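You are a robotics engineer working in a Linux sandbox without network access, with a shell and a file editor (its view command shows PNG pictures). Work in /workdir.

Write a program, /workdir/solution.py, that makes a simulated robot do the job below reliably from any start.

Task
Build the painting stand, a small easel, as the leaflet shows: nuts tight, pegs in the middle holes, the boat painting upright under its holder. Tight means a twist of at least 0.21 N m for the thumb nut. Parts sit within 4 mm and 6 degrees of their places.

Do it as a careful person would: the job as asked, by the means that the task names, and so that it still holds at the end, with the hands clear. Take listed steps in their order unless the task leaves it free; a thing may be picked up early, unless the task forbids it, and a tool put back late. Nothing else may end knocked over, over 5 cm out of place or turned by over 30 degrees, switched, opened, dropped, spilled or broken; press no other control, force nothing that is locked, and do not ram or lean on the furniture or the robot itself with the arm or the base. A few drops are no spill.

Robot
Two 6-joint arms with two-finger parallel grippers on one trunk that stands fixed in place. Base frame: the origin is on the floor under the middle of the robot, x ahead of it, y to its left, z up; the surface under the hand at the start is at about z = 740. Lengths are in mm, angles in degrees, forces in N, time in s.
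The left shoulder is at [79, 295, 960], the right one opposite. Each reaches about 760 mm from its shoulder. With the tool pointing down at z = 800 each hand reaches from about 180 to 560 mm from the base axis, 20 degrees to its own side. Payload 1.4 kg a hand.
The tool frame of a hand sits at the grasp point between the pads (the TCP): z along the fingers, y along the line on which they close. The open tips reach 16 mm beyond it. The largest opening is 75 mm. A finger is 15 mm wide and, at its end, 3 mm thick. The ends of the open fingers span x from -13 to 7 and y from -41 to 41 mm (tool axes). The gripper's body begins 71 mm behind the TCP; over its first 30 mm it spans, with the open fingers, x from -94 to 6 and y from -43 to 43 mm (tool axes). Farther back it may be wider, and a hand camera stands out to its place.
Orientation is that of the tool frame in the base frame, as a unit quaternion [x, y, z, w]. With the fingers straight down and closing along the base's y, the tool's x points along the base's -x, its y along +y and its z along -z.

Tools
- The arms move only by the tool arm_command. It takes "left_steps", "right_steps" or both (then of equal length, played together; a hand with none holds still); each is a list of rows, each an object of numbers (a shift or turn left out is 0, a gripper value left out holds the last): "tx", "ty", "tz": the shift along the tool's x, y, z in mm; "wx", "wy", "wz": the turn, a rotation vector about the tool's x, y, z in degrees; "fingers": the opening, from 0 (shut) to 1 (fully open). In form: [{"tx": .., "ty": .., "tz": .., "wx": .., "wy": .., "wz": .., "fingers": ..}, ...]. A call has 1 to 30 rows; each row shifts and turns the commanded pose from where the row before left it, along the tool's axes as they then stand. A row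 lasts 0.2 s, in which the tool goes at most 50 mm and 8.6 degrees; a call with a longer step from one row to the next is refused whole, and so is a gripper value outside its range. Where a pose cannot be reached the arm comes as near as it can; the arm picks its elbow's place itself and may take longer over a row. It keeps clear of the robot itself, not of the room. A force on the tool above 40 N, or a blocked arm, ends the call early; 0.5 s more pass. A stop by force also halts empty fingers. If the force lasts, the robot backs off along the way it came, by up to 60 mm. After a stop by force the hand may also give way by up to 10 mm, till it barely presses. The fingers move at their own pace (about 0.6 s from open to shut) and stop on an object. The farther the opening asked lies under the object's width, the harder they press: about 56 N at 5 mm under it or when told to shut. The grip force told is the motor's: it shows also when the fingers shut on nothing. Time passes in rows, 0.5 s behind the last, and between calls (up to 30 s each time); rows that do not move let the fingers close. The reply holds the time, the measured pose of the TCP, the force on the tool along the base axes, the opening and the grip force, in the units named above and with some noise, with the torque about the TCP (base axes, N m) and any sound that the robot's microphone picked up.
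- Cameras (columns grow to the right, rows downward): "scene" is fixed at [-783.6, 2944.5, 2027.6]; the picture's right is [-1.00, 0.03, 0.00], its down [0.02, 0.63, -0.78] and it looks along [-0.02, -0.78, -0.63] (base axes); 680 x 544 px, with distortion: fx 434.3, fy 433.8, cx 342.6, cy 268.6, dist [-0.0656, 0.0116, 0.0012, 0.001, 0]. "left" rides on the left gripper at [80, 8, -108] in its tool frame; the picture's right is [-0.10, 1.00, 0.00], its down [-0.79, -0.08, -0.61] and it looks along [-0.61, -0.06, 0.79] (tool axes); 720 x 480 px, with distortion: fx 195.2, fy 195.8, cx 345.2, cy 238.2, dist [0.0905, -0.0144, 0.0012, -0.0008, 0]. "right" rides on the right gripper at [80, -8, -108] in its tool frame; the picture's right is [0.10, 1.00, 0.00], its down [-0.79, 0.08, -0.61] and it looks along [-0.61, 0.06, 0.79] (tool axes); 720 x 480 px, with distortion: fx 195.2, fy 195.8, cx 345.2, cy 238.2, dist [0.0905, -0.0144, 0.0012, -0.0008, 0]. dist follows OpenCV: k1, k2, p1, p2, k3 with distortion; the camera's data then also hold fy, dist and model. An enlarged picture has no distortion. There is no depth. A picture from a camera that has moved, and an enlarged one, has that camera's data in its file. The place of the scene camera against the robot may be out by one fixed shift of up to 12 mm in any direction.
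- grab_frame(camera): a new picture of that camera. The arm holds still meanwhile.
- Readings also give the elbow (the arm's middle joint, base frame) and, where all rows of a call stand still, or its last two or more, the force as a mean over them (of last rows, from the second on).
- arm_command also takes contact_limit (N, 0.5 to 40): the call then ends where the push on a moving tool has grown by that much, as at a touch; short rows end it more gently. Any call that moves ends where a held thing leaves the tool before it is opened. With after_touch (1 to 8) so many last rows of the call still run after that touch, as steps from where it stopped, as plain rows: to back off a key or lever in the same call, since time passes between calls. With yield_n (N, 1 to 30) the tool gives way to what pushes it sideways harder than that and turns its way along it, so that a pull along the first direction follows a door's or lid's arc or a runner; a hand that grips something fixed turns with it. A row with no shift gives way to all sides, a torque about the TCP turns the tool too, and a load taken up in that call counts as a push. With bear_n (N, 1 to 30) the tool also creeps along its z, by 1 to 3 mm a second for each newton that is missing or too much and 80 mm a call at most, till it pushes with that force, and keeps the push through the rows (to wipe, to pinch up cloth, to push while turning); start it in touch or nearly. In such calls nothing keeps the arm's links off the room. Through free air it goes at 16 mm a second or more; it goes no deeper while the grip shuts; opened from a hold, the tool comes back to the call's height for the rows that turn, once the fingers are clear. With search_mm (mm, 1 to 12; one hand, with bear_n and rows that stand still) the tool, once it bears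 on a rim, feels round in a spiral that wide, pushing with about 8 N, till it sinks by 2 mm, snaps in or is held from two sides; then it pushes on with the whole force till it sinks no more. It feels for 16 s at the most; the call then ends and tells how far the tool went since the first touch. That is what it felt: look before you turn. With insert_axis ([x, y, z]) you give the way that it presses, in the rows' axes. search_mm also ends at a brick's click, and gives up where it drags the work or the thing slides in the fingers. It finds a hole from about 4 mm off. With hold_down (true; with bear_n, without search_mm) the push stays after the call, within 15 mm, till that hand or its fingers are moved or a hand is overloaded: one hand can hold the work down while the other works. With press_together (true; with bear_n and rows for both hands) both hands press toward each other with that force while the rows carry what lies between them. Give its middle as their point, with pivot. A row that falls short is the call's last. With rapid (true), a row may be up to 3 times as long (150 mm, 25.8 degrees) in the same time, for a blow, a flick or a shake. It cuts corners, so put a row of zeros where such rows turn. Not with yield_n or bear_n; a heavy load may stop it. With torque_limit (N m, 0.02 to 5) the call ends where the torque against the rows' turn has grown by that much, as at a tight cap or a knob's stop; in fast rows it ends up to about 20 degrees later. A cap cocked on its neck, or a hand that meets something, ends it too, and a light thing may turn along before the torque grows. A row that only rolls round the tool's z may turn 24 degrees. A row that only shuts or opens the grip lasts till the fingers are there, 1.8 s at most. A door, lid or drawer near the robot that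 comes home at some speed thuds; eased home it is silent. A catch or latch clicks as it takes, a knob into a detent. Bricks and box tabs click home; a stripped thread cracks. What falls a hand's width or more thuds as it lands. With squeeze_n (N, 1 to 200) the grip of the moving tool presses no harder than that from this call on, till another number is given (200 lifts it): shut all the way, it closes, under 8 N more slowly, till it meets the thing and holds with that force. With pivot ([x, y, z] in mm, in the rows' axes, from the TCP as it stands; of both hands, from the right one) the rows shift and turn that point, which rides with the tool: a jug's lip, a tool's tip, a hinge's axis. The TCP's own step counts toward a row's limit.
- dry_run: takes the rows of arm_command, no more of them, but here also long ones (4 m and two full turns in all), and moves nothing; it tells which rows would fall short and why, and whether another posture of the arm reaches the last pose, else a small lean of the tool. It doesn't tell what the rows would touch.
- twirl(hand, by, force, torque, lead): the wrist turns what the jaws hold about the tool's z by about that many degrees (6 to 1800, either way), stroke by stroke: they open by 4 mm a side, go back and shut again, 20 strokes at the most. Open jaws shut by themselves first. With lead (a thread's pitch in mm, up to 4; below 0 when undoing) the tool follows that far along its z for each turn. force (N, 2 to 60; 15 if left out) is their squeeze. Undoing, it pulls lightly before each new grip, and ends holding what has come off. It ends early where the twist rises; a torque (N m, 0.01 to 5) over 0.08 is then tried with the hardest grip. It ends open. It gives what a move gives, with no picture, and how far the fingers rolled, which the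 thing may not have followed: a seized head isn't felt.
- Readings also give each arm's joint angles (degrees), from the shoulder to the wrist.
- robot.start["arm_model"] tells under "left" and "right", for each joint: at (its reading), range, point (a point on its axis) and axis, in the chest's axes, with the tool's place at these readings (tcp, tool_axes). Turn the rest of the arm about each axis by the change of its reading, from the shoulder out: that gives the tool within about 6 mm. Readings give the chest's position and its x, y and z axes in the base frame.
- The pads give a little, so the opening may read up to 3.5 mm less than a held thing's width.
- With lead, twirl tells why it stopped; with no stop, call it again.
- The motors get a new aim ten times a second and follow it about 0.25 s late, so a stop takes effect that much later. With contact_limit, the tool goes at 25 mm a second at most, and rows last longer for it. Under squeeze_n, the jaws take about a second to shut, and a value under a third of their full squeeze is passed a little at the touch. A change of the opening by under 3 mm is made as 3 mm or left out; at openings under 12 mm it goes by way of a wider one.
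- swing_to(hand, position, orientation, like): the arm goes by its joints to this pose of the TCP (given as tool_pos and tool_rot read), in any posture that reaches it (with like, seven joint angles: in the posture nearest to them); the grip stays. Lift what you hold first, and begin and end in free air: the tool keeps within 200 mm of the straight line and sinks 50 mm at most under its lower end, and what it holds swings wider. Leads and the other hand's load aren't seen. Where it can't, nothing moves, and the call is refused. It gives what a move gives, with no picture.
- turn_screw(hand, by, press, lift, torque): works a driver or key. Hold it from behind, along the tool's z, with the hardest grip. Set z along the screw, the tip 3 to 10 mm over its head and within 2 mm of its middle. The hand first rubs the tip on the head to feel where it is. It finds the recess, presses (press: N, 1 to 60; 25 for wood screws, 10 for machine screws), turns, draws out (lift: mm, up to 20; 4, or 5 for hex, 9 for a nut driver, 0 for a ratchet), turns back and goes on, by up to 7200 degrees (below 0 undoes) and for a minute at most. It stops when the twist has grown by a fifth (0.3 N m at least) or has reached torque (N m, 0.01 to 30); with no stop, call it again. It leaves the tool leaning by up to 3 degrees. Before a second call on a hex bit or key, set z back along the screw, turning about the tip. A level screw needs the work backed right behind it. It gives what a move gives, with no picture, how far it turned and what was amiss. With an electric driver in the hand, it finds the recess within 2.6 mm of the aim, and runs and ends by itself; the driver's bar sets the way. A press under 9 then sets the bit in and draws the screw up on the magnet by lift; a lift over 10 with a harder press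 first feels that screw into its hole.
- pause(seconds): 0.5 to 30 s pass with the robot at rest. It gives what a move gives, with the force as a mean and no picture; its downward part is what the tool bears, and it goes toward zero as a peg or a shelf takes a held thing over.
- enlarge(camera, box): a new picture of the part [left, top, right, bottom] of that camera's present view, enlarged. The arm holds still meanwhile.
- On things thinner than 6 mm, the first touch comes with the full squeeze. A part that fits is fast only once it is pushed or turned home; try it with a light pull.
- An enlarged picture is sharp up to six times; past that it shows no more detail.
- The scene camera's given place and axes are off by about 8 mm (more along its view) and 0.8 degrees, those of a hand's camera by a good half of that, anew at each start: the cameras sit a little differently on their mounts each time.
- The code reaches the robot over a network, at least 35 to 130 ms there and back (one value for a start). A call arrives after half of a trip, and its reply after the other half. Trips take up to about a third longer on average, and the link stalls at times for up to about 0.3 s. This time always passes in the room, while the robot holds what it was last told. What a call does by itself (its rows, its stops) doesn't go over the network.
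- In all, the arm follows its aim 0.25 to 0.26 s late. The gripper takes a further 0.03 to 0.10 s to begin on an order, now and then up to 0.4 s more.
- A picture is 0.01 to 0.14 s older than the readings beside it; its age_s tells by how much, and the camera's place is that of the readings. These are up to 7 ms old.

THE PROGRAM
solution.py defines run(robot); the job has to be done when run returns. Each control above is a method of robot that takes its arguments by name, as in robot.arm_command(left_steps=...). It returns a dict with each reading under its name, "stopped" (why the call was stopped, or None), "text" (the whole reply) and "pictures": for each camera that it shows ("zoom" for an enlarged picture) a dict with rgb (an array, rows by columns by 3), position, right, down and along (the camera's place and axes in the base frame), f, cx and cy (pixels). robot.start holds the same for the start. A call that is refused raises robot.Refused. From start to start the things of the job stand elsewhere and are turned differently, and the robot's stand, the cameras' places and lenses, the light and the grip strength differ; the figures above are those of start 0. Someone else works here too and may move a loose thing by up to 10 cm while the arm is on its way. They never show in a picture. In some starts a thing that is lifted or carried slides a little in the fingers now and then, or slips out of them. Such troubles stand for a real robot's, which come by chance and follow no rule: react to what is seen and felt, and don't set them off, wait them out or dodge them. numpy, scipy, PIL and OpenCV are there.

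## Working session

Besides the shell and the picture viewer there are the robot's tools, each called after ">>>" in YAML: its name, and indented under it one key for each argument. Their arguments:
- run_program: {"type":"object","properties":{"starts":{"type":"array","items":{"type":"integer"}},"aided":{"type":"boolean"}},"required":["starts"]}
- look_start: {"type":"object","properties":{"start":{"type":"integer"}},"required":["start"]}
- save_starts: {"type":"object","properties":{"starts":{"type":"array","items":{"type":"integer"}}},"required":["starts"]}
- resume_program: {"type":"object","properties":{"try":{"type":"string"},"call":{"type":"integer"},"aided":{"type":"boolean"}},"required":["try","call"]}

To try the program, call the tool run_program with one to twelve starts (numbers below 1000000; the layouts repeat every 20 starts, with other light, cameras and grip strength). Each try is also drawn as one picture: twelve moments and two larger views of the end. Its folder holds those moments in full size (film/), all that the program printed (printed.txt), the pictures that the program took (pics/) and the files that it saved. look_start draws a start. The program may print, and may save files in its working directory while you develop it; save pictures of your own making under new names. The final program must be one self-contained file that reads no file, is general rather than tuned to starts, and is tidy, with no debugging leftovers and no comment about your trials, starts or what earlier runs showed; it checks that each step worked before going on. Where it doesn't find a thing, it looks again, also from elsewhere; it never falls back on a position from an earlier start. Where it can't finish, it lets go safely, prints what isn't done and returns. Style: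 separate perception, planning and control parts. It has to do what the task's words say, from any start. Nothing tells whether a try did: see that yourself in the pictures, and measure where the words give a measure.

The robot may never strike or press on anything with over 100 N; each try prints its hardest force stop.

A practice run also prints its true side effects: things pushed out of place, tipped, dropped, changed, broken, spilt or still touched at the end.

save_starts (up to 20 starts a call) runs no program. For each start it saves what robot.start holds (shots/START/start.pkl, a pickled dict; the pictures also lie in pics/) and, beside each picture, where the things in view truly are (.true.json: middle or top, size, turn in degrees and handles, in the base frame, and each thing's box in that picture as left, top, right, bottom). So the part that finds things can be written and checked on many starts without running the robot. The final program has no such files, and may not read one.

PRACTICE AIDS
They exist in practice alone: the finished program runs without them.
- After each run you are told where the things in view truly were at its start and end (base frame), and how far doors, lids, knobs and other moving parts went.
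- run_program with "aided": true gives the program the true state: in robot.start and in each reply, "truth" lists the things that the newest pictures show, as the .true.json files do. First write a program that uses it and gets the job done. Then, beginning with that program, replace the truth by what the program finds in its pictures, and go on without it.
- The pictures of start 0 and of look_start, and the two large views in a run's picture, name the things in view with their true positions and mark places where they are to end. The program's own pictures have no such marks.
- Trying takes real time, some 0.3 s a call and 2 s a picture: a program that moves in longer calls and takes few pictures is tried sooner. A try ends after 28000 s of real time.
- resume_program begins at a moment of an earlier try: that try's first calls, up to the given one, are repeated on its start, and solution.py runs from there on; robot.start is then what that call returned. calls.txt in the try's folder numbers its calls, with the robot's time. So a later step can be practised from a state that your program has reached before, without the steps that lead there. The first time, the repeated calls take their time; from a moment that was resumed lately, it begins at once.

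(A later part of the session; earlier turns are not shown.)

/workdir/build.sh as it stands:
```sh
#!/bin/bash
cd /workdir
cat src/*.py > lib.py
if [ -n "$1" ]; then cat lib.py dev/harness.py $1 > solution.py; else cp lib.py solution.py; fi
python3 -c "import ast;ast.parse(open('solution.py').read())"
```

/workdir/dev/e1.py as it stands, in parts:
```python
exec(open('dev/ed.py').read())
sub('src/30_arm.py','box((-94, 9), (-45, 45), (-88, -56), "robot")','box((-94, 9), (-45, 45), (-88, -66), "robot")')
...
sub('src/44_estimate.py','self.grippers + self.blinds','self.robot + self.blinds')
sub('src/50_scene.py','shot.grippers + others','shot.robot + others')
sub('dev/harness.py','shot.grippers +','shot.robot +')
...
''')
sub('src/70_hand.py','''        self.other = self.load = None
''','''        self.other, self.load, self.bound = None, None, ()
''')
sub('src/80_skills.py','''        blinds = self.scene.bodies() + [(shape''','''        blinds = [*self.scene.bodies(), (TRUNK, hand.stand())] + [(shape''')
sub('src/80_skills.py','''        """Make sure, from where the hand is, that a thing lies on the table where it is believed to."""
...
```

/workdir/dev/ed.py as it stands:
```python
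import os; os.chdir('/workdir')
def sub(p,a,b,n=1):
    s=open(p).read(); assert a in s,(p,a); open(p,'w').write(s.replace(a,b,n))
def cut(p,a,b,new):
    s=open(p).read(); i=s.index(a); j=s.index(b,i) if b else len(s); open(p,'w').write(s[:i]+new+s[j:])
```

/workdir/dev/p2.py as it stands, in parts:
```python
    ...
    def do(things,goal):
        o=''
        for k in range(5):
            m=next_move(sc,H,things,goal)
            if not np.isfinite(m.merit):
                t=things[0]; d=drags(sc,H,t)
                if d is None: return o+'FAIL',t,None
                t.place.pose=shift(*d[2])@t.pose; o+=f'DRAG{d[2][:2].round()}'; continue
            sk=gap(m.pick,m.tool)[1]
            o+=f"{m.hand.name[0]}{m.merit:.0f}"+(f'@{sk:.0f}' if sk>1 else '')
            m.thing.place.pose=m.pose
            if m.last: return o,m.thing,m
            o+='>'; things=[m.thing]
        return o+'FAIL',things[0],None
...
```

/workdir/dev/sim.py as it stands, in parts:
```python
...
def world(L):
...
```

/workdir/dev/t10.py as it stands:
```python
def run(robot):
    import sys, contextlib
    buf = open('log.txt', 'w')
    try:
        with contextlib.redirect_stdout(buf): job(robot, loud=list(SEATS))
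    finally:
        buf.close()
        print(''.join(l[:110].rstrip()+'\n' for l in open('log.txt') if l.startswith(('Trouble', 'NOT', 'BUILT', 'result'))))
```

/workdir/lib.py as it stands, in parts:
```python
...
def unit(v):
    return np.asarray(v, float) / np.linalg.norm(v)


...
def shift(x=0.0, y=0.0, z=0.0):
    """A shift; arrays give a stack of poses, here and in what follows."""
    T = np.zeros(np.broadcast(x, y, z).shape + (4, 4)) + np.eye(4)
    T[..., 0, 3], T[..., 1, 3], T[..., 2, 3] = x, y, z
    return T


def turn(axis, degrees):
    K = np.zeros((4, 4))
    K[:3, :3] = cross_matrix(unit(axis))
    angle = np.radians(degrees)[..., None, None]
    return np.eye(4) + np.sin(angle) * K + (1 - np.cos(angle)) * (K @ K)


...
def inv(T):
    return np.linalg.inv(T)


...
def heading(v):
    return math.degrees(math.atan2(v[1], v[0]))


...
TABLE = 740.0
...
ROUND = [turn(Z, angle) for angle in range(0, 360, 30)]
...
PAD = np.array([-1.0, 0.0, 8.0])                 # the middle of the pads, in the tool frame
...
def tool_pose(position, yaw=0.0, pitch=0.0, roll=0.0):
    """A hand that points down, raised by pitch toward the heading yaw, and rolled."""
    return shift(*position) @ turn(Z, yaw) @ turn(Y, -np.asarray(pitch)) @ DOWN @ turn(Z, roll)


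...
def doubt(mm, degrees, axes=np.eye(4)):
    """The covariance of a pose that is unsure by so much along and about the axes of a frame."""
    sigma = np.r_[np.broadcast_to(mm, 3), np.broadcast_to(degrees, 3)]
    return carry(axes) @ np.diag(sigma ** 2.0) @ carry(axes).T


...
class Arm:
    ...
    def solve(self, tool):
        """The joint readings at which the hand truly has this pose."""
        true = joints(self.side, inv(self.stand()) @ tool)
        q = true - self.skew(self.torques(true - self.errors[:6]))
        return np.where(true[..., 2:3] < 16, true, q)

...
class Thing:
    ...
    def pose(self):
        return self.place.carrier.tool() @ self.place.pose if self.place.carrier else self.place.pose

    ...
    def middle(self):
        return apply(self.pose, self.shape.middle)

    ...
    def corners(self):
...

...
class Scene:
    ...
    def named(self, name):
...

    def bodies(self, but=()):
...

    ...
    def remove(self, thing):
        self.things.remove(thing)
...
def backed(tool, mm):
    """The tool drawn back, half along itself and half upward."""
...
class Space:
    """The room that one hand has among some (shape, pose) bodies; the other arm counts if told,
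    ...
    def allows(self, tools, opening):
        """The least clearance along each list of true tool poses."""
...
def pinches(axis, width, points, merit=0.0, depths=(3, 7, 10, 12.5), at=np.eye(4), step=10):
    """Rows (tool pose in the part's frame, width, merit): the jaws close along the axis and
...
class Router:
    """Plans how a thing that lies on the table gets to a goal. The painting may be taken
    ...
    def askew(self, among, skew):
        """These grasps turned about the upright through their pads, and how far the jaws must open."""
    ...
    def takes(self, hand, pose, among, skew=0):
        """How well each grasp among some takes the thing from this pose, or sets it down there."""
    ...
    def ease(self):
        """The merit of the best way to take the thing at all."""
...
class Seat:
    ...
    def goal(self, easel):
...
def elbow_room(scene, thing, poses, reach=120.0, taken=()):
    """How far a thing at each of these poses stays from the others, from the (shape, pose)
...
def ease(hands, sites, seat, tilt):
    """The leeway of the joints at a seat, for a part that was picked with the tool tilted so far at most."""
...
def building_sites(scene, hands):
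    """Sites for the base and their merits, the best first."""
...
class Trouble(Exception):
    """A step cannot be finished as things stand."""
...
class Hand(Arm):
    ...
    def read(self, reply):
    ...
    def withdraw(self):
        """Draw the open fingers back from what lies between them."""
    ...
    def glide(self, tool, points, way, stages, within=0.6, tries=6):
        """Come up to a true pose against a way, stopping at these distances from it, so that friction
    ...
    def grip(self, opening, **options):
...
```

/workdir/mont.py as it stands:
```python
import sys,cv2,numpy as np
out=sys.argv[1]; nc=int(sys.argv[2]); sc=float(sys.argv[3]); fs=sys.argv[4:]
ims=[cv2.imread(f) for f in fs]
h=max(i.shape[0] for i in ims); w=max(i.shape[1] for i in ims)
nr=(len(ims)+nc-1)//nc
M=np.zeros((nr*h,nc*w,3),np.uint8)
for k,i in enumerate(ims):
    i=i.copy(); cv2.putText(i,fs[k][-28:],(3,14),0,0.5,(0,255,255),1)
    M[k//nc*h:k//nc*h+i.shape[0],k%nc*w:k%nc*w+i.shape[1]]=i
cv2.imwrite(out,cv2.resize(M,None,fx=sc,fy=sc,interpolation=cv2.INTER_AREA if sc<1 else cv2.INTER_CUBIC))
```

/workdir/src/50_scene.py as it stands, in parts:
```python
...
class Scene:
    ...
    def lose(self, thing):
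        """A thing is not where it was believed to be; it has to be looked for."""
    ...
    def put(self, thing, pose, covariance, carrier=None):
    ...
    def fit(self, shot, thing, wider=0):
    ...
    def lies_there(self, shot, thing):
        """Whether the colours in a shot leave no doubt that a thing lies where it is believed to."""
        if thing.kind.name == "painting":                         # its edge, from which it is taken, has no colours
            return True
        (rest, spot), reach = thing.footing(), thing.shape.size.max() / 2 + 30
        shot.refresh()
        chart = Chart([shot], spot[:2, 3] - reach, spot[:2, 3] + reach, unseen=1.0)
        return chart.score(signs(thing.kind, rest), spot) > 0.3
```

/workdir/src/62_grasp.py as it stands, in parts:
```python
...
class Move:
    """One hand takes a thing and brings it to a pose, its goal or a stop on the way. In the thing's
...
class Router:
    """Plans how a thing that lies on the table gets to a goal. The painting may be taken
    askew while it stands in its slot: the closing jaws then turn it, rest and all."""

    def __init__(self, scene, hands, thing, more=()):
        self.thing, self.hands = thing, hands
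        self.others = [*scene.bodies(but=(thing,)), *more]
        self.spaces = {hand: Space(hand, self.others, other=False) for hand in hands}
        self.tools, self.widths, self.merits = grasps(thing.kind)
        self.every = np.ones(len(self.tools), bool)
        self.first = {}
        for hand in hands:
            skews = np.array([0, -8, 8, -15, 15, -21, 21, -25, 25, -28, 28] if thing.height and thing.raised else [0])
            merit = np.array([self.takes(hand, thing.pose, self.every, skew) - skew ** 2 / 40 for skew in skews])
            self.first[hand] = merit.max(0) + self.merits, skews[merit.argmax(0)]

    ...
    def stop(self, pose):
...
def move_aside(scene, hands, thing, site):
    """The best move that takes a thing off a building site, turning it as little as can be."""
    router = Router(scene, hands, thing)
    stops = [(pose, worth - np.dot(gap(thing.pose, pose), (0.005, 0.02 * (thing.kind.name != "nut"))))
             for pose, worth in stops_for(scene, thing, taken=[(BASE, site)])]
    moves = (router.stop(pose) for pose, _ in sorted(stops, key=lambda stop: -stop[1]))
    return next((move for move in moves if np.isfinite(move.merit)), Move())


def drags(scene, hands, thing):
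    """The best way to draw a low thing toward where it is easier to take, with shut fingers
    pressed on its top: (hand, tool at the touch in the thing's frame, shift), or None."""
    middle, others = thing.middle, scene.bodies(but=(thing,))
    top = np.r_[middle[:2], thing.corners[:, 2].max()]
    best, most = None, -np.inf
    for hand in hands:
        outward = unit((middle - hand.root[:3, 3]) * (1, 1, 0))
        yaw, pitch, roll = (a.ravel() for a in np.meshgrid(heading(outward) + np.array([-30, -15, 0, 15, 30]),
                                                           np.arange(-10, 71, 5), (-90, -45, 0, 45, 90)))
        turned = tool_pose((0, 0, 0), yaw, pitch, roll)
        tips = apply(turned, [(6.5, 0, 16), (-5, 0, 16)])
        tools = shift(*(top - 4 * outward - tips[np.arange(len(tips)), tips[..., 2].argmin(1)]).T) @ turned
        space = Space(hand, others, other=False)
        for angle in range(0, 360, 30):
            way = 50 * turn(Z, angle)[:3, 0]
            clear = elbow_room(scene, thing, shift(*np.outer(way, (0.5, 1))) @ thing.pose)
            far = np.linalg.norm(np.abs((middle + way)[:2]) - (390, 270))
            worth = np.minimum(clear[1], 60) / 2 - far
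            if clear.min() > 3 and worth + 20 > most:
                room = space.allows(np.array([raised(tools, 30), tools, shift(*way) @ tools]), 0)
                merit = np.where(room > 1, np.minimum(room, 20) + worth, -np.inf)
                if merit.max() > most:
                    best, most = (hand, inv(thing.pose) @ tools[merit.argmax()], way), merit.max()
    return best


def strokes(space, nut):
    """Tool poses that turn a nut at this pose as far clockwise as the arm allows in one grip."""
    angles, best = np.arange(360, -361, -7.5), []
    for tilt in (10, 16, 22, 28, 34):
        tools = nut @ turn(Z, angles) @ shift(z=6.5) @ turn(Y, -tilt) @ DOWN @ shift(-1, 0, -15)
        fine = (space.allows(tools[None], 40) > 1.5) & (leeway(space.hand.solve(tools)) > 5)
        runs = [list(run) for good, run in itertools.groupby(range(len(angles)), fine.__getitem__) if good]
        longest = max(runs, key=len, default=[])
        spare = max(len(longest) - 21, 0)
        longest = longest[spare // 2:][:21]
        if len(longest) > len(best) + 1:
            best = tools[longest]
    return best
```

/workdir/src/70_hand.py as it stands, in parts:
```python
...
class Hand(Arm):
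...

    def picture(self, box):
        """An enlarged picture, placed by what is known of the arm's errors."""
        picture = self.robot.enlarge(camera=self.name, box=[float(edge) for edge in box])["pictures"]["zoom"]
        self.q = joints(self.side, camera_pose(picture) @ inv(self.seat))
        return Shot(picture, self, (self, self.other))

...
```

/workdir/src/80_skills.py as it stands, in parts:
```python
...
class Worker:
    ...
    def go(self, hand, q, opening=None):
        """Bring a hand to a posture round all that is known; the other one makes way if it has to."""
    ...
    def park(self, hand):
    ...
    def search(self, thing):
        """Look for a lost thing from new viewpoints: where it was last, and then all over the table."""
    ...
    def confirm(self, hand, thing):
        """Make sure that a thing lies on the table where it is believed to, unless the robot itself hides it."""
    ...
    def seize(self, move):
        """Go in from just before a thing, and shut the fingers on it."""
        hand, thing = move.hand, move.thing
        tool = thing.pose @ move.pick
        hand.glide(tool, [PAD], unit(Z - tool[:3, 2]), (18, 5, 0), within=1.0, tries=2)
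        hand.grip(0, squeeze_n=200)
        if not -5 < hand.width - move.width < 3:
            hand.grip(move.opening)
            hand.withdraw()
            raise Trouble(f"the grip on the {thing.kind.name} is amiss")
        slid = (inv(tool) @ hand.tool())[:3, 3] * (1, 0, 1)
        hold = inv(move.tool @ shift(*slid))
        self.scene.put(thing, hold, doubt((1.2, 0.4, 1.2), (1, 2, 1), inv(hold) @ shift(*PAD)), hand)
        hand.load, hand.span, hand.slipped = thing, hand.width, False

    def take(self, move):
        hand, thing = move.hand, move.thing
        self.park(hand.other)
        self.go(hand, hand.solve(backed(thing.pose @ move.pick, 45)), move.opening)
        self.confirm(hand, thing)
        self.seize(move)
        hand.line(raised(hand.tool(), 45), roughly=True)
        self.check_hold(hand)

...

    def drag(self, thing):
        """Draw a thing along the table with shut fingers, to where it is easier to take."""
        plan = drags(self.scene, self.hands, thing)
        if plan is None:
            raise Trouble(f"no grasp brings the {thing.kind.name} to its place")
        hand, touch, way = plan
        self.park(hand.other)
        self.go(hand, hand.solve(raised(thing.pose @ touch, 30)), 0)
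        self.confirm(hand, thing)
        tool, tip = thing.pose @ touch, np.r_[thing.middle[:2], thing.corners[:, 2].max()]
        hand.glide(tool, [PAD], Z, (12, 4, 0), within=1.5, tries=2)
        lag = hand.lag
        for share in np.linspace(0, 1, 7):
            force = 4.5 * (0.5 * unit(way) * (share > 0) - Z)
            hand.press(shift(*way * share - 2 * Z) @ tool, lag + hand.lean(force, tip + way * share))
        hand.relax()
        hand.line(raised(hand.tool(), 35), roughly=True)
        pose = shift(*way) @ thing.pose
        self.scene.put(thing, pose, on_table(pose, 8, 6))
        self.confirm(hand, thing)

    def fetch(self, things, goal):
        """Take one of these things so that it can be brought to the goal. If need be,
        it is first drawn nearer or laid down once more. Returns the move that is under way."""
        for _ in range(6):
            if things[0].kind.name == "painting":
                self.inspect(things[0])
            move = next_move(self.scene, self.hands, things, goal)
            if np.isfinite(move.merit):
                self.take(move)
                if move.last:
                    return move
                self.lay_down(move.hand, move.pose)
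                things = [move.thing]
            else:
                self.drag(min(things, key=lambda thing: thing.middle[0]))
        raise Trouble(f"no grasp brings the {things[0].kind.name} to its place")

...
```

```bash
cd /workdir/dev && cat > p7.py <<'E'
from sim import *
import lib
G=lib.grasps
for L in range(20):
    sc,H=world(L)
    for n in ('ledge','mast','rail','upright'):
      for t in sc.named(n):
        r=Router(sc,H,t); e=r.ease()
        if e<4:
            d=[np.linalg.norm((t.middle-h.root[:3,3])[:2]).round() for h in H]
            print(L,n,t.middle.round(),round(heading(t.pose[:3,0])),'ease %.1f'%e,d, 'leaflet',sc.named('leaflet')[0].middle.round() if sc.named('leaflet') else None)
            if n=='ledge':
                for name,rows in (('lip',lambda x:pinches(Y,5,[(x,-19.5,26)],depths=(11,12.5),step=5)),('body',lambda x:pinches(Y,44,[(x,0,14)],step=5))):
                  for x in (0,80,-80,115,-115):
                    r.tools,r.widths,r.merits=(np.array(c,float) for c in zip(*rows(x))); r.every=np.ones(len(r.tools),bool)
                    o={s:round(max(r.takes(h,t.pose,r.every,s).max() for h in H),1) for s in (0,-8,8,-15,15,-22,22,-30,30)}
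                    print('    ',name,x,{s:v for s,v in o.items() if np.isfinite(v)})
E
OMP_NUM_THREADS=1 python3 p7.py
```

```text
0 ledge [589. 315. 754.] -88 ease 0.6 [np.float64(529.0), np.float64(811.0)] leaflet None
     lip 0 {0: np.float64(3.2), -15: np.float64(4.4), 15: np.float64(4.4), -22: np.float64(3.7), 22: np.float64(3.6), -30: np.float64(3.6), 30: np.float64(3.6)}
     lip 80 {0: np.float64(3.3), -15: np.float64(4.5), 15: np.float64(3.2), -22: np.float64(4.6), 22: np.float64(3.2), -30: np.float64(3.8), 30: np.float64(3.2)}
     lip -80 {0: np.float64(3.3), -15: np.float64(3.4), 15: np.float64(4.6), -22: np.float64(3.2), 22: np.float64(4.5), -30: np.float64(3.3), 30: np.float64(3.7)}
     lip 115 {0: np.float64(3.2), 15: np.float64(2.5), -22: np.float64(4.8), 22: np.float64(0.1), -30: np.float64(7.0)}
     lip -115 {0: np.float64(3.2), -15: np.float64(2.7), 15: np.float64(3.8), -22: np.float64(2.6), 22: np.float64(5.0), -30: np.float64(2.6), 30: np.float64(7.1)}
     body 0 {-8: np.float64(6.1), 8: np.float64(6.3), -15: np.float64(7.1), 15: np.float64(7.1), -22: np.float64(7.0), 22: np.float64(7.0), -30: np.float64(7.1), 30: np.float64(7.1)}
     body 80 {8: np.float64(7.1), 15: np.float64(7.0), -22: np.float64(6.5), 22: np.float64(7.0), -30: np.float64(6.9), 30: np.float64(7.1)}
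     body -80 {-8: np.float64(7.1), -15: np.float64(7.0), -22: np.float64(7.0), 22: np.float64(6.7), -30: np.float64(7.1), 30: np.float64(6.9)}
     body 115 {0: np.float64(3.8), 8: np.float64(6.9), 15: np.float64(7.0), 22: np.float64(7.0), -30: np.float64(6.8), 30: np.float64(7.0)}
     body -115 {0: np.float64(2.1), -8: np.float64(6.9), -15: np.float64(7.0), -22: np.float64(7.0), -30: np.float64(7.1), 30: np.float64(7.0)}
0 mast [298. 349. 746.] 180 ease 1.1 [np.float64(243.0), np.float64(691.0)] leaflet None
0 upright [367. 372. 749.] 166 ease 3.9 [np.float64(315.0), np.float64(739.0)] leaflet None
0 upright [450. 296. 749.] -176 ease 3.9 [np.float64(390.0), np.float64(712.0)] leaflet None
1 mast [200. 354. 746.] -176 ease 1.1 [np.float64(150.0), np.float64(669.0)] leaflet [675. 372. 872.]
1 upright [275. 339. 749.] -170 ease 3.9 [np.float64(219.0), np.float64(674.0)] leaflet [675. 372. 872.]
1 upright [349. 294. 749.] 176 ease 3.9 [np.float64(289.0), np.float64(661.0)] leaflet [675. 372. 872.]
2 mast [298. 368. 746.] -176 ease 1.1 [np.float64(248.0), np.float64(709.0)] leaflet [755. 245. 872.]
2 upright [394. 341. 749.] 179 ease 3.9 [np.float64(337.0), np.float64(723.0)] leaflet [755. 245. 872.]
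2 upright [450. 346. 749.] 177 ease 3.9 [np.float64(393.0), np.float64(755.0)] leaflet [755. 245. 872.]
3 mast [242. 322. 746.] 175 ease 1.1 [np.float64(183.0), np.float64(648.0)] leaflet None
3 upright [325. 309. 749.] 175 ease 3.9 [np.float64(265.0), np.float64(664.0)] leaflet None
3 upright [392. 344. 749.] 175 ease 3.9 [np.float64(335.0), np.float64(725.0)] leaflet None
4 mast [204. 387. 746.] -177 ease 1.1 [np.float64(168.0), np.float64(702.0)] leaflet [690. 331. 872.]
4 upright [278. 350. 749.] -179 ease 3.9 [np.float64(224.0), np.float64(686.0)] leaflet [690. 331. 872.]
4 upright [323. 343. 749.] -178 ease 3.9 [np.float64(266.0), np.float64(695.0)] leaflet [690. 331. 872.]
5 mast [255. 369. 746.] 172 ease 1.1 [np.float64(207.0), np.float64(697.0)] leaflet None
5 upright [340. 406. 749.] 176 ease 3.9 [np.float64(299.0), np.float64(759.0)] leaflet None
5 upright [408. 398. 749.] -179 ease 3.9 [np.float64(362.0), np.float64(780.0)] leaflet None
6 mast [288. 271. 746.] -176 ease 1.1 [np.float64(230.0), np.float64(615.0)] leaflet None
6 upright [359. 308. 749.] -172 ease 3.9 [np.float64(299.0), np.float64(678.0)] leaflet None
6 upright [454. 298. 749.] 176 ease 3.9 [np.float64(394.0), np.float64(716.0)] leaflet None
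7 mast [220. 314. 746.] 180 ease 1.1 [np.float64(161.0), np.float64(635.0)] leaflet None
7 upright [275. 268. 749.] 177 ease 3.9 [np.float64(217.0), np.float64(607.0)] leaflet None
7 upright [361. 325. 749.] -172 ease 3.9 [np.float64(302.0), np.float64(694.0)] leaflet None
8 mast [205. 305. 746.] -169 ease 1.1 [np.float64(145.0), np.float64(622.0)] leaflet [690. 252. 872.]
8 upright [279. 302. 749.] -179 ease 3.9 [np.float64(219.0), np.float64(641.0)] leaflet [690. 252. 872.]
8 upright [334. 281. 749.] 174 ease 3.9 [np.float64(275.0), np.float64(642.0)] leaflet [690. 252. 872.]
9 ledge [639. 253. 754.] -95 ease -inf [np.float64(581.0), np.float64(801.0)] leaflet None
     lip 0 {-22: np.float64(2.7), 22: np.float64(2.5), -30: np.float64(1.8), 30: np.float64(2.0)}
     lip 80 {15: np.float64(2.4), 22: np.float64(1.9), -30: np.float64(2.2)}
     lip -80 {-15: np.float64(2.5), -22: np.float64(1.7), 30: np.float64(1.7)}
     lip 115 {15: np.float64(2.5), 22: np.float64(0.6)}
     lip -115 {-15: np.float64(2.3), -22: np.float64(0.2)}
     body 0 {-30: np.float64(5.4), 30: np.float64(5.7)}
     body 80 {22: np.float64(6.0), 30: np.float64(6.2)}
     body -80 {-22: np.float64(6.1), -30: np.float64(6.2)}
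     body 115 {22: np.float64(6.3), 30: np.float64(6.2)}
     body -115 {-22: np.float64(6.3), -30: np.float64(6.2)}
9 mast [346. 212. 746.] 177 ease 1.1 [np.float64(299.0), np.float64(586.0)] leaflet None
9 upright [421. 224. 749.] 174 ease 3.9 [np.float64(369.0), np.float64(636.0)] leaflet None
9 upright [490. 224. 749.] 180 ease 3.9 [np.float64(437.0), np.float64(678.0)] leaflet None
10 mast [251. 206. 746.] -171 ease 1.1 [np.float64(213.0), np.float64(541.0)] leaflet None
10 upright [327. 247. 749.] 178 ease 3.9 [np.float64(272.0), np.float64(609.0)] leaflet None
10 upright [380. 245. 749.] -179 ease 3.9 [np.float64(325.0), np.float64(632.0)] leaflet None
11 mast [264. 282. 746.] 171 ease 1.1 [np.float64(205.0), np.float64(617.0)] leaflet [736. 221. 872.]
11 upright [344. 273. 749.] 178 ease 3.9 [np.float64(285.0), np.float64(640.0)] leaflet [736. 221. 872.]
11 upright [390. 274. 749.] 180 ease 3.9 [np.float64(331.0), np.float64(662.0)] leaflet [736. 221. 872.]
12 mast [256. 320. 746.] -178 ease 1.1 [np.float64(197.0), np.float64(650.0)] leaflet None
12 upright [317. 293. 749.] 177 ease 3.9 [np.float64(257.0), np.float64(646.0)] leaflet None
12 upright [408. 249. 749.] -179 ease 3.9 [np.float64(352.0), np.float64(650.0)] leaflet None
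13 ledge [629. 168. 754.] -83 ease -inf [np.float64(584.0), np.float64(737.0)] leaflet None
     lip 0 {}
     lip 80 {}
     lip -80 {15: np.float64(2.5), 22: np.float64(0.0), -30: np.float64(3.2)}
     lip 115 {}
     lip -115 {15: np.float64(3.2), -22: np.float64(3.1), 22: np.float64(4.0), -30: np.float64(3.7), 30: np.float64(7.1)}
     body 0 {8: np.float64(3.0), 15: np.float64(6.6), 22: np.float64(6.8), 30: np.float64(6.5)}
     body 80 {22: np.float64(6.2), 30: np.float64(6.2)}
     body -80 {8: np.float64(5.9), 15: np.float64(6.8), 22: np.float64(6.9), 30: np.float64(6.9)}
     body 115 {30: np.float64(5.5)}
     body -115 {8: np.float64(4.2), 15: np.float64(6.5), 22: np.float64(6.9), -30: np.float64(5.8), 30: np.float64(7.0)}
13 mast [381. 225. 746.] 180 ease 1.1 [np.float64(330.0), np.float64(615.0)] leaflet None
13 upright [440. 163. 749.] 176 ease 3.9 [np.float64(404.0), np.float64(599.0)] leaflet None
13 upright [500. 154. 749.] 174 ease 3.9 [np.float64(464.0), np.float64(632.0)] leaflet None
14 mast [206. 152. 746.] 171 ease 0.7 [np.float64(208.0), np.float64(475.0)] leaflet None
14 upright [291. 152. 749.] 178 ease 3.9 [np.float64(274.0), np.float64(508.0)] leaflet None
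14 upright [338. 170. 749.] 178 ease 3.9 [np.float64(307.0), np.float64(546.0)] leaflet None
15 mast [214. 351. 746.] 178 ease 1.1 [np.float64(162.0), np.float64(669.0)] leaflet None
15 upright [271. 366. 749.] -179 ease 3.9 [np.float64(221.0), np.float64(699.0)] leaflet None
15 upright [334. 305. 749.] -177 ease 3.9 [np.float64(274.0), np.float64(664.0)] leaflet None
16 mast [202. 425. 746.] -172 ease 1.1 [np.float64(189.0), np.float64(739.0)] leaflet [702. 404. 872.]
16 upright [293. 393. 749.] 177 ease 3.9 [np.float64(251.0), np.float64(731.0)] leaflet [702. 404. 872.]
16 upright [352. 384. 749.] 180 ease 3.9 [np.float64(304.0), np.float64(744.0)] leaflet [702. 404. 872.]
17 mast [186. 227. 746.] 180 ease -inf [np.float64(146.0), np.float64(542.0)] leaflet [648. 168. 872.]
17 upright [263. 207. 749.] 173 ease 3.9 [np.float64(223.0), np.float64(546.0)] leaflet [648. 168. 872.]
17 upright [324. 158. 749.] -178 ease 3.9 [np.float64(300.0), np.float64(529.0)] leaflet [648. 168. 872.]
18 mast [284. 209. 746.] -177 ease 1.1 [np.float64(242.0), np.float64(556.0)] leaflet None
18 upright [379. 262. 749.] 178 ease 3.9 [np.float64(321.0), np.float64(646.0)] leaflet None
18 upright [435. 235. 749.] 179 ease 3.9 [np.float64(381.0), np.float64(653.0)] leaflet None
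19 mast [206. 361. 746.] -175 ease 1.1 [np.float64(158.0), np.float64(677.0)] leaflet [644. 290. 872.]
19 upright [285. 331. 749.] 177 ease 3.9 [np.float64(227.0), np.float64(670.0)] leaflet [644. 290. 872.]
19 upright [339. 318. 749.] -179 ease 3.9 [np.float64(280.0), np.float64(678.0)] leaflet [644. 290. 872.]
```

```bash
cd /workdir && cat > /tmp/e.py <<'E'
exec(open('dev/ed.py').read())
g='src/62_grasp.py'
sub(g,'''    """Plans how a thing that lies on the table gets to a goal. The painting may be taken
    askew while it stands in its slot: the closing jaws then turn it, rest and all."""

    def __init__(self, scene, hands, thing, more=()):''','''    """Plans how a thing that lies on the table gets to a goal. The painting may be taken
    askew while it stands in its slot: the closing jaws then turn it, rest and all."""

    def __init__(self, scene, hands, thing, more=(), askew=False):''')
sub(g,"if thing.height and thing.raised else [0])","if askew or (thing.height and thing.raised) else [0])")
cut(g,'def drags(','def strokes(','''def drags(scene, hands, thing):
    """The best way to draw a thing along the table toward where it is easier to take: (move, shift), or None.
    The jaws may pinch it askew for that, which may turn it or not."""
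    router, best, most = Router(scene, hands, thing, askew=True), None, -np.inf
    for move in (router.move(hand, np.zeros(len(router.tools)), thing.pose, False) for hand in hands):
        tool = thing.pose @ move.pick
        for way in (60 * turned[:3, 0] for turned in ROUND if np.isfinite(move.merit)):
            tools = shift(*np.outer(way, (0, 0.5, 1))) @ tool
            clear = np.minimum(*(elbow_room(scene, thing, tools @ inv(grasp)) for grasp in (move.pick, move.tool)))
            room = router.spaces[move.hand].allows(np.array([*tools[1:], backed(tools[-1], 45)])[:, None], move.opening)
            merit = move.merit + min(clear[-1], 60) / 2 - np.linalg.norm(np.abs((thing.middle + way)[:2]) - (390, 270))
            if clear[1:].min() > 3 and room[0] > 1 and merit > most:
                best, most = (move, way), merit
    return best


''')
k='src/80_skills.py'
cut(k,'    def drag(self, thing):','    def fetch(','''    def drag(self, thing):
        """Pinch a thing lightly and draw it along the table, to where it is easier to take."""
        plan = drags(self.scene, self.hands, thing)
        if plan is None:
            raise Trouble(f"no grasp brings the {thing.kind.name} to its place")
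        move, way = plan
        hand = move.hand
        self.come_up(move)
        hand.glide(thing.pose @ move.pick, [PAD], Z, (18, 5, 0), within=1.0, tries=2)
        hand.grip(0, squeeze_n=12)
        hand.glide(shift(*way) @ thing.pose @ move.pick, [PAD], -unit(way), (45, 30, 15, 0), tries=0)
        hand.grip(move.opening)
        hand.withdraw()
        self.scene.put(thing, shift(*way) @ thing.pose, doubt(0, 0))
        self.scene.lose(thing)
        self.search(thing)

''')
sub(k,'''    def take(self, move):
        hand, thing = move.hand, move.thing
        self.park(hand.other)
        self.go(hand, hand.solve(backed(thing.pose @ move.pick, 45)), move.opening)
        self.confirm(hand, thing)
        self.seize(move)
''','''    def come_up(self, move):
        """Bring the open fingers before a thing, and see that it is there."""
        self.park(move.hand.other)
        self.go(move.hand, move.hand.solve(backed(move.thing.pose @ move.pick, 45)), move.opening)
        self.confirm(move.hand, move.thing)

    def take(self, move):
        hand = move.hand
        self.come_up(move)
        self.seize(move)
''')
s='src/50_scene.py'
sub(s,'''        if thing.kind.name == "painting":                         # its edge, from which it is taken, has no colours
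            return True
''','''        if thing.kind.name == "painting" or (thing.kind.name == "nut" and self.fit(shot, thing).found > 0.6):
            return True                           # the painting's edge has no colours, and a nut may shine like the table
''')
E
python3 /tmp/e.py && ./build.sh dev/t10.py && cd dev && sed -i "s/t.place.pose=shift(\*d\[2\])@t.pose; o+=f'DRAG{d\[2\]\[:2\].round()}'/o+=f'DRAG{d[1][:2].round()}{d[0].hand.name}{d[0].merit:.0f}@{gap(d[0].pick,d[0].tool)[1]:.0f}w{d[0].width}{d[0].tool[:3,3].round()}{(t.pose@d[0].pick)[:3,2].round(1)}'; t.place.pose=shift(*d[1])@t.pose/" p2.py && (OMP_NUM_THREADS=1 python3 p2.py 9 17 & OMP_NUM_THREADS=1 python3 p2.py 13; wait)
```

```text
13 11 r11 <nut -0.9:3[ 394. -420.  747.]> upr:l9 upr:l8 rai:l8 nut:r6 nut:r7 mas:l7 peg:r11 peg:r11 led:DRAG[-52.  30.]left6@8w44.0[-49.   0.  23.][ 0.1 -0.5 -0.9]l4 pai:r15>l13 hol:r9>r8
9 11 [nut:12]r13 upr:l9 upr:l9 rai:l8 nut:r6 nut:r7 mas:l7 peg:r10 peg:r11 led:DRAG[-60.   0.]left-6@15w5.0[-75. -20.  37.][ 0.2  0.5 -0.9]l3 pai:r2@21>l13 hol:r9>r8
17 22 r13 upr:l9 upr:l6 rai:l7 nut:r6 nut:r6 mas:FAIL peg:r12>l11 peg:r11 led:l4 pai:r15>l13 hol:r9>r8
```

```bash
cd /workdir/dev && cat > p7.py <<'E'
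from sim import *
sc,H=world(17); sc.table_rim=np.array([[-1,0,130.],[1,0,-880],[0,1,-700],[0,-1,-700]])
for n in ('upright','rail'):
    for t in sc.named(n): sc.things.remove(t)
sc.named('base')[0].place.pose=building_sites(sc,H)[0][0]; print(sc.named('base')[0].middle)
t=sc.named('mast')[0]
r=Router(sc,H,t,askew=True); print(r.ease())
for s in (0,8,-8,15,-15,22,-22,30,-30,40,-40):
    m=r.takes(H[0],t.pose,r.every,s); k=m.argmax(); T=t.pose@r.askew([k],s)[0][0]; print(s,np.isfinite(m).sum(),m[k].round(1),T[:3,3].round(),T[:3,2].round(2),T[:3,0].round(2))
print(drags(sc,H,t))
E
OMP_NUM_THREADS=1 python3 p7.py; grep -l "" ../runs/*_start17/log.txt ../runs/*_start37/log.txt; grep -h "drag" ../runs/*_start{17,37}/{log,printed}.txt 2>/dev/null| head
```

```text
[353.   -90.   775.61]
-inf
0 0 -inf [186. 144. 745.] [ 0.  1. -0.] [-0. -0. -1.]
8 0 -inf [186. 144. 745.] [ 0.  1. -0.] [ 0.14 -0.   -0.99]
-8 0 -inf [186. 144. 745.] [ 0.  1. -0.] [-0.14 -0.   -0.99]
15 0 -inf [186. 144. 745.] [ 0.  1. -0.] [ 0.26 -0.   -0.97]
-15 0 -inf [186. 144. 745.] [ 0.  1. -0.] [-0.26 -0.   -0.97]
22 0 -inf [186. 144. 745.] [ 0.  1. -0.] [ 0.37 -0.   -0.93]
-22 0 -inf [186. 144. 745.] [ 0.  1. -0.] [-0.37 -0.   -0.93]
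30 0 -inf [186. 144. 745.] [ 0.  1. -0.] [ 0.5  -0.   -0.87]
-30 0 -inf [186. 144. 745.] [ 0.  1. -0.] [-0.5  -0.   -0.87]
40 0 -inf [187. 144. 745.] [ 0.  1. -0.] [ 0.64 -0.   -0.77]
-40 0 -inf [185. 144. 745.] [ 0.  1. -0.] [-0.64 -0.   -0.77]
None
../runs/037_start17/log.txt
../runs/040_start17/log.txt
[587] drag mast[184. 230. 746.]
[600] drag mast[182. 230. 746.]
[612] drag mast[182. 232. 746.]
[624] drag mast[182. 231. 746.]
[645] drag mast[183. 231. 746.]
[666] drag mast[183. 231. 746.]
[688] drag mast[183. 231. 746.]
[626] drag mast[183. 228. 746.]
[642] drag mast[186. 228. 746.]
[657] drag mast[188. 227. 746.]grep: ../runs/*_start37/log.txt: No such file or directory
```

```bash
cd /workdir/dev && cat > p7.py <<'E'
from sim import *
sc,H=world(17); sc.table_rim=np.array([[-1,0,130.],[1,0,-880],[0,1,-700],[0,-1,-700]])
for n in ('upright','rail'):
    for t in sc.named(n): sc.things.remove(t)
sc.named('base')[0].place.pose=building_sites(sc,H)[0][0]; print(sc.named('base')[0].middle)
t=sc.named('mast')[0]
for dx in (0,-10,-20):
 pose=shift(dx)@t.pose
 for hand in H[:1]:
  space=Space(hand,sc.bodies(but=(t,))+[(t.shape,pose)],other=False)
  for dy in (0,-60,-120):
    yaw,pitch,roll,far,z=(a.ravel() for a in np.meshgrid(180+np.array([-30,0,30]),np.arange(0,61,10),(-90,-45,0,45,90,135,180,-135),np.arange(20,45,4),(4,7)))
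    tips=np.c_[t.middle[0]+dx-far,np.full(len(far),t.middle[1]+dy),TABLE+z]
    tools=shift(*tips.T)@tool_pose((0,0,0),yaw,pitch,roll)@shift(z=-16)
    room=space.allows(np.array([tools,backed(tools,20),backed(tools,45)]),0)
    print(dx,dy,(room>1).sum(),[(int(yaw[k]),int(pitch[k]),int(roll[k]),int(far[k]),int(z[k]),float(room[k].round(1))) for k in np.argsort(-room)[:5]])
E
OMP_NUM_THREADS=1 python3 p7.py; grep -n "TRUNK\|trunk" ../src/*.py | cut -c1-140; ls ../runs/040_start17/film | head -20
```

```text
[353.   -90.   775.61]
0 0 32 [(180, 40, -90, 36, 7, 5.9), (180, 40, 90, 36, 7, 5.9), (180, 50, -90, 40, 7, 5.5), (180, 50, 90, 40, 7, 5.5), (180, 40, -90, 32, 7, 5.0)]
0 -60 35 [(180, 40, -90, 36, 7, 5.9), (180, 40, 90, 36, 7, 5.9), (180, 50, -90, 40, 7, 5.5), (180, 50, 90, 40, 7, 5.5), (180, 40, -90, 32, 7, 5.0)]
0 -120 17 [(180, 50, 90, 40, 7, 5.5), (180, 50, 90, 36, 7, 4.3), (180, 40, -90, 36, 7, 3.5), (180, 40, -90, 32, 7, 3.2), (180, 40, -90, 28, 7, 3.0)]
-10 0 2 [(180, 50, -90, 28, 7, 1.7), (180, 50, 90, 28, 7, 1.7), (180, 40, -90, 28, 4, 0.1), (180, 40, -90, 28, 7, 0.1), (180, 40, 90, 28, 4, 0.0)]
-10 -60 2 [(180, 50, -90, 28, 7, 1.7), (180, 50, 90, 28, 7, 1.7), (180, 40, -90, 28, 4, 0.5), (180, 40, 90, 28, 4, 0.4), (180, 50, 90, 32, 7, 0.4)]
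-10 -120 2 [(180, 50, 90, 28, 7, 1.7), (180, 50, 90, 32, 7, 1.0), (180, 60, 90, 36, 7, 0.9), (180, 40, -90, 28, 7, 0.7), (180, 40, -90, 28, 4, 0.6)]
-20 0 0 [(180, 50, 90, 28, 7, -0.2), (210, 0, 0, 40, 4, -0.3), (180, 50, -90, 28, 7, -0.4), (180, 60, 90, 36, 7, -0.4), (150, 0, 90, 36, 4, -0.9)]
-20 -60 0 [(210, 50, 90, 36, 7, -0.2), (210, 50, 90, 36, 4, -0.2), (210, 30, 0, 24, 4, -0.5), (210, 30, 0, 24, 7, -0.5), (180, 50, -90, 28, 7, -0.5)]
-20 -120 0 [(150, 60, 135, 44, 4, -0.7), (150, 50, -45, 20, 7, -0.7), (150, 50, -45, 20, 4, -0.7), (150, 0, 90, 28, 4, -0.8), (150, 0, 90, 28, 7, -0.8)]
../src/30_arm.py:13:TRUNK = Shape([box((-300, 162), (-440, 440), (790, 859), "robot"), box((-80, 60), (-60, 60), (859, 1800), "robot"),
../src/44_estimate.py:90:        self.robot.append((TRUNK, self.arm.stand()))
../src/60_plan.py:36:        """The clearance in mm of each posture; the trunk and the joints' limits count as obstacles."""
../src/60_plan.py:52:        gaps.append(4 * (TRUNK.distance(read, radii[ARM_BALLS:] + 10) - radii[ARM_BALLS:]))
../src/80_skills.py:71:        blinds = [*self.scene.bodies(), (TRUNK, hand.stand())] + [(shape, hand.other.tool()) for shape in gripper(rou
00_0s.png
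01_64s.png
02_128s.png
03_184s.png
04_297s.png
05_459s.png
06_705s.png
07_917s.png
08_1136s.png
09_1328s.png
10_1636s.png
11_2000s.png
```

```bash
cd /workdir && cat > /tmp/e.py <<'E'
exec(open('dev/ed.py').read())
g='src/62_grasp.py'
cut(g,'def drags(','def strokes(','''def rake(router, hand, way):
    """The best move that sets the shut fingers down close behind a flat thing, to push it this way."""
    thing = router.thing
    pitch, roll, far = (a.ravel() for a in np.meshgrid(np.arange(0, 56, 5), (-90, 0, 90), np.arange(20, 38, 2)))
    tips = np.r_[thing.middle[:2], TABLE + 5.5] - np.outer(far, unit(way))
    tools = shift(*tips.T) @ tool_pose((0, 0, 0), heading(-way), pitch, roll) @ shift(z=-16)
    space = Space(hand, router.others + [(thing.shape, thing.pose)], other=False)
    room = space.allows(np.array([tools, backed(tools, 20), backed(tools, 45)]), 0)
    merit = np.where((room > 1) & (np.ptp(thing.corners[:, 2]) < 20), np.minimum(room, 5) - pitch / 10 - far / 10, -np.inf)
    tool = inv(thing.pose) @ tools[merit.argmax()]
    return Move(merit.max(), thing, hand, tool, tool)


def drags(scene, hands, thing):
    """The best way to move a thing along the table toward where it is easier to take: (move, shift), or None.
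    It is pinched askew, which may turn it or not; where not even that can be done, it is raked."""
    router, best, most = Router(scene, hands, thing, skew_cost=1 / 150), None, -np.inf
    for hand, way in itertools.product(hands, 60 * turn(Z, np.arange(0, 360, 15))[:, :3, 0]):
        move = router.move(hand, np.zeros(len(router.tools)), thing.pose, False) if np.isfinite(router.ease()) else rake(router, hand, way)
        tools = shift(*np.outer(way, (0.5, 1))) @ thing.pose @ move.pick
        clear = np.minimum(*(elbow_room(scene, thing, tools @ inv(grasp)) for grasp in (move.pick, move.tool)))
        merit = 3 * move.merit + min(clear[-1], 60) / 2 - np.linalg.norm(np.abs((thing.middle + way)[:2]) - (390, 270))
        if merit > most and clear.min() > 3:
            if router.spaces[hand].allows(np.array([*tools, backed(tools[-1], 45)])[:, None], move.opening)[0] > 1:
                best, most = (move, way), merit
    return best


''')
sub(g,'''    """Plans how a thing that lies on the table gets to a goal. The painting may be taken
    askew while it stands in its slot: the closing jaws then turn it, rest and all."""

    def __init__(self, scene, hands, thing, more=(), askew=False):
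        self.thing, self.hands = thing, hands
''','''    """Plans how a thing that lies on the table gets to a goal. Given a cost for that, it may be taken
    askew; so may the painting in its slot, which the closing jaws then turn, rest and all."""

    def __init__(self, scene, hands, thing, more=(), skew_cost=0):
        self.thing, self.hands = thing, hands
''')
cut(g,'''        for hand in hands:
            skews = np.array([0, -8''','''            self.first[hand] =''','''        skew_cost = 1 / 40 if thing.height and thing.raised else skew_cost
        skews = np.array([0, -8, 8, -15, 15, -21, 21, -25, 25, -28, 28] if skew_cost else [0])
        for hand in hands:
            merit = np.array([self.takes(hand, thing.pose, self.every, skew) - skew_cost * skew ** 2 for skew in skews])
''')
sub('src/80_skills.py','"""Pinch a thing lightly and draw it along the table, to where it is easier to take."""','"""Draw a thing along the table to where it is easier to take, and find it again."""')
E
python3 /tmp/e.py && ./build.sh dev/t10.py && cd dev && (OMP_NUM_THREADS=1 python3 p2.py 9 13 & OMP_NUM_THREADS=1 python3 p2.py 17; wait)
```

```text
9 11 [nut:12]r13 upr:l9 upr:l9 rai:l8 nut:r6 nut:r7 mas:l7 peg:r10 peg:r11 led:DRAG[-60.   0.]left2@25w44.0[-36.  -0.  23.][ 0.3  0.6 -0.8]l3 pai:r2@21>l13 hol:r9>r8
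13 10 r11 <nut -0.9:3[ 394. -420.  747.]> upr:l9 upr:l8 rai:l8 nut:r6 nut:r7 mas:l7 peg:r11 peg:r11 led:DRAG[-52.  30.]left7@8w44.0[-49.   0.  23.][ 0.1 -0.5 -0.9]l4 pai:r15>l13 hol:r9>r8
17 25 r13 upr:l9 upr:l6 rai:l7 nut:r6 nut:r6 mas:DRAG[58. 16.]left-3@0w0[ 22. -13. 161.][-0.6 -0.1 -0.8]l7 peg:r12>l11 peg:r11 led:l4 pai:r15>l13 hol:r9>r8
```

```bash
cd /workdir && cat > /tmp/e.py <<'E'
exec(open('dev/ed.py').read())
g='src/62_grasp.py'
sub(g,'''    moves = (router.stop(pose) for pose, _ in sorted(stops, key=lambda stop: -stop[1]))
    return next((move for move in moves if np.isfinite(move.merit)), Move())
''','''    moves = ((router.stop(pose), worth) for pose, worth in sorted(stops, key=lambda stop: -stop[1]))
    moves = itertools.islice(((move, worth) for move, worth in moves if np.isfinite(move.merit)), 8)
    return max(moves, key=lambda each: each[0].merit + 2 * each[1], default=(Move(), 0))[0]
''')
k='src/80_skills.py'
sub(k,'''        hand.glide(thing.pose @ move.pick, [PAD], Z, (18, 5, 0), within=1.0, tries=2)
        hand.grip(0, squeeze_n=12)
''','''        hand.pinch(thing.pose @ move.pick, 12)
''')
sub(k,'''        hand.glide(tool, [PAD], unit(Z - tool[:3, 2]), (18, 5, 0), within=1.0, tries=2)
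        hand.grip(0, squeeze_n=200)
''','''        hand.pinch(tool, 200)
''')
sub('src/70_hand.py','''    def picture(self, box):''','''    def pinch(self, tool, squeeze):
        """Go in to a true pose from just before it, and shut the fingers there."""
        self.glide(tool, [PAD], unit(Z - tool[:3, 2]), (18, 5, 0), within=1.0, tries=2)
        self.grip(0, squeeze_n=squeeze)

    def picture(self, box):''')
E
python3 /tmp/e.py; grep -H "result painting\|result ledge\|result holder" runs/04[123]*/log.txt | cut -c6-; awk '/CP ledge/{f=1} f' runs/043_start29/log.txt | cut -c1-150 | head -50; ls runs/043_start29 | grep -v "jpg\|pkl"
```

```text
041_start3/log.txt:result ledge [-1.5  0.6 -0.9] [ 3.2 -0.3  0.1]
041_start3/log.txt:result painting [ 0.   0.3 -1. ] [0.7 0.3 0.9]
041_start3/log.txt:result holder [ 0.2 -0.  -1.6] [-3.  -0.5 -2. ]
042_start10/log.txt:result ledge [-1.3 -0.2 -2.8] [3.3 0.1 0.1]
042_start10/log.txt:result painting [0.8 3.1 0.8] [-0.4 -0.   0.6]
042_start10/log.txt:result holder [-0.   3.  -0.5] [-1.8 -0.5 -0.5]
042_start7/log.txt:result ledge [-0.4  0.4 -1.8] [ 3.1 -0.1  0. ]
042_start7/log.txt:result painting [1.2 2.6 0.2] [ 0.4 -0.3 -1.9]
042_start7/log.txt:result holder [ 1.5  2.5 -1.3] [-2.3 -0.2 -0.2]
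043_start29/log.txt:result ledge [-0.2 -1.4 -1. ] [ 3.  -0.6  0.4]
043_start29/log.txt:result painting [-2.2  2.4 -0.3] [0.6 0.1 0.5]
043_start29/log.txt:result holder [ 2.8  4.4 -1.6] [-3.6 -0.6 -1.4]
CP ledge call=958 t=1635
  s136 r painting 0.57/200 [ 1.6  1.   0.2  0.7 -0.1 -0.9] x4 
[961] take painting right m=1.8 last=False at [ 666. -260.  867.] z=[ 5. -8. -3.] w=16.0 skew=21
  s137 r painting 0.66/119 [ 4.  -1.1 -2.8 -0.4  0.5  0. ] x6 
  s138 r painting* 0.64/82 [ 1.8 -0.1  3.1  0.3 -1.2  0.4] x2 
  width 15.5
  s139 r painting* 0.72/81 [ 1.4 -0.2 -1.1 -0.1  2.  -0.1] x0 
  s140 r painting 0.69/141 [ 0.  -0.1 -1.2 -0.   0.3  0.1] x0 
  s141 l painting 0.78/259 [ 1.7 -1.1  0.1  0.  -0.2 -0.1] x0 
[985] take painting left m=13.0 last=True at [378. 219. 909.] z=[ 6.  0. -8.] w=16.0 skew=0
  s142 l painting 0.64/140 [-2.2  2.1  0.7  0.1 -0.   0. ] x1 
  s143 l painting* 0.74/176 [ 1.4 -0.   2.7  0.3  1.5  0.1] x4 
  width 15.5
  s144 l painting* 0.49/118 [ 0.2  0.1 -0.5  0.1 -0.2  0.2] x0 
  s145 l base 0.44/633 [-1.   3.5  0.   0.5  0.1  0.8] painting* 0.35/214 [ 0.9 -0.1 -0.8  0.   0.4 -0. ] x6 
  s146 r base 0.28/1145 [-0.8 -4.1  0.1  1.1  0.  -1.1] base 0.28/1137 [-0.8 -4.3  0.   1.2 -0.  -1.1] painting* 0.75/112 [-1.3  2.8 -1.3  0.2 -0.4 -0
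  s147 r base 0.31/977 [ 0.1 -3.4  0.2 -0.1  0.2 -0.3] painting* 0.78/88 [ 1.5 -1.1 -0.6  0.1 -0.4 -0.3] x8 
  s148 r base 0.47/746 [ 0.7 -2.6 -1.5  1.4  0.3 -0.3] painting* 0.78/187 [ 0.4 -1.2 -0.   0.3  0.  -0.6] x68 
    [-0.5  0.5  6.4] 0 [-3.4 -4.5 -5.6]
    [-0.8  0.5  2.3] 0 [ 1.7  2.9 -0.7]
    [0.5 1.1 0.9] 0 [1.6 2.8 2.4]
    [0.4 0.1 0.1] 2 [-6.2 -7.1 -4.9]
    [-0.3 -0.  -0.2] 3 [0.3 1.2 4.2]
  s149 l painting* 0.58/96 [-0.  -0.8  0.7 -0.   0.2  0.2] x2 
  s150 l base 0.37/591 [ 1.6  2.4 -2.2 -0.2 -0.  -0.2] painting* 0.63/101 [ 0.5 -0.1 -0.5  0.   0.1  0. ] x2 
  pushed 1.8 
  s151 r base 0.47/813 [-0.5 -2.6  2.8  0.4  0.3 -0.2] painting 0.67/192 [-1.6 -2.9  4.4  0.7  0.2 -0.2] x7 
  s152 r base 0.42/1100 [ 0.8 -0.6  1.3  0.1  0.2 -0. ] painting 0.69/108 [-0.1  0.3 -1.1  0.4  0.2  0.4] x11 
result painting [-2.2  2.4 -0.3] [0.6 0.1 0.5]
CP painting call=1027 t=1761
[1027] take holder right m=10.6 last=True at [ 550. -523.  761.] z=[ 3. -6. -7.] w=52.0 skew=0
  s153 r holder 0.64/257 [-0.2  1.6 -0.4 -0.1  0.2 -0.2] x1 
  colours 0.58
  s154 r holder* 0.30/221 [-1.2  0.   0.3  0.5  0.5  0.1] holder* 0.34/224 [-0.5 -0.1  2.9  0.2  5.9  0.3] x-1 NO
  width 51.0
  s155 r holder* 0.42/198 [-0.6  0.   0.4  0.4  0.3 -0. ] x0 
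  s156 r base 0.28/260 [-4.   0.5 -2.1  0.   0.7  1. ] base 0.24/256 [ 6.3  1.2  3.7 -0.7  0.1  1.1] holder* 0.37/136 [-0.2  0.  -0.  -0.   0.  -0.1] 
  s157 l base 0.41/291 [ 3.   4.  -5.4  0.9 -1.2 -0.2] holder* 0.40/177 [ 2.7  1.2 -2.2  0.4 -0.1 -0.2] x15 
  s158 l base 0.41/238 [-4.5  5.   0.6  0.7  0.8 -0.2] holder* 0.47/206 [-2.2  3.4  0.4 -0.6 -0.1 -0.2] x34 
    [ 0.1 -0.  38. ] 0 [-0.6  2.2  1.2]
    [-0.  -0.4 35.4] 0 [-0.6  1.8  1.5]
    [ 0.4  0.4 33.8] 0 [-1.1  2.   1.3]
    [ 0.7  1.5 32.3] 0 [-1.5  3.4  5. ]
    [ 2.3 -0.  23.4] 2 [ 0.1 -1.  -0.5]
    [ 2.2  0.1 14.2] 1 [-0.3  2.4  1.2]
    [1.  0.1 6.5] 0 [-0.4  6.8  4.6]
    [0.3 0.2 2.3] 0 [-0.2  2.5  1.8]
    [-0.6  0.8  2.4] 0 [-0.5  2.6  2.2]
    [-0.3  0.   1.8] 2 [0.7 0.8 2.5]
    [-0.  -1.1  1. ] 4 [ 0.5 -4.3  0.2]
calls.txt
film
film.png
lead.txt
log.txt
pics
printed.txt
solution.py
```

```bash
cd /workdir && python3 mont.py v/a.png 2 1.0 runs/043_start29/s14{6,7,8}.jpg runs/043_start29/s152.jpg
```

```text
(no output)
```

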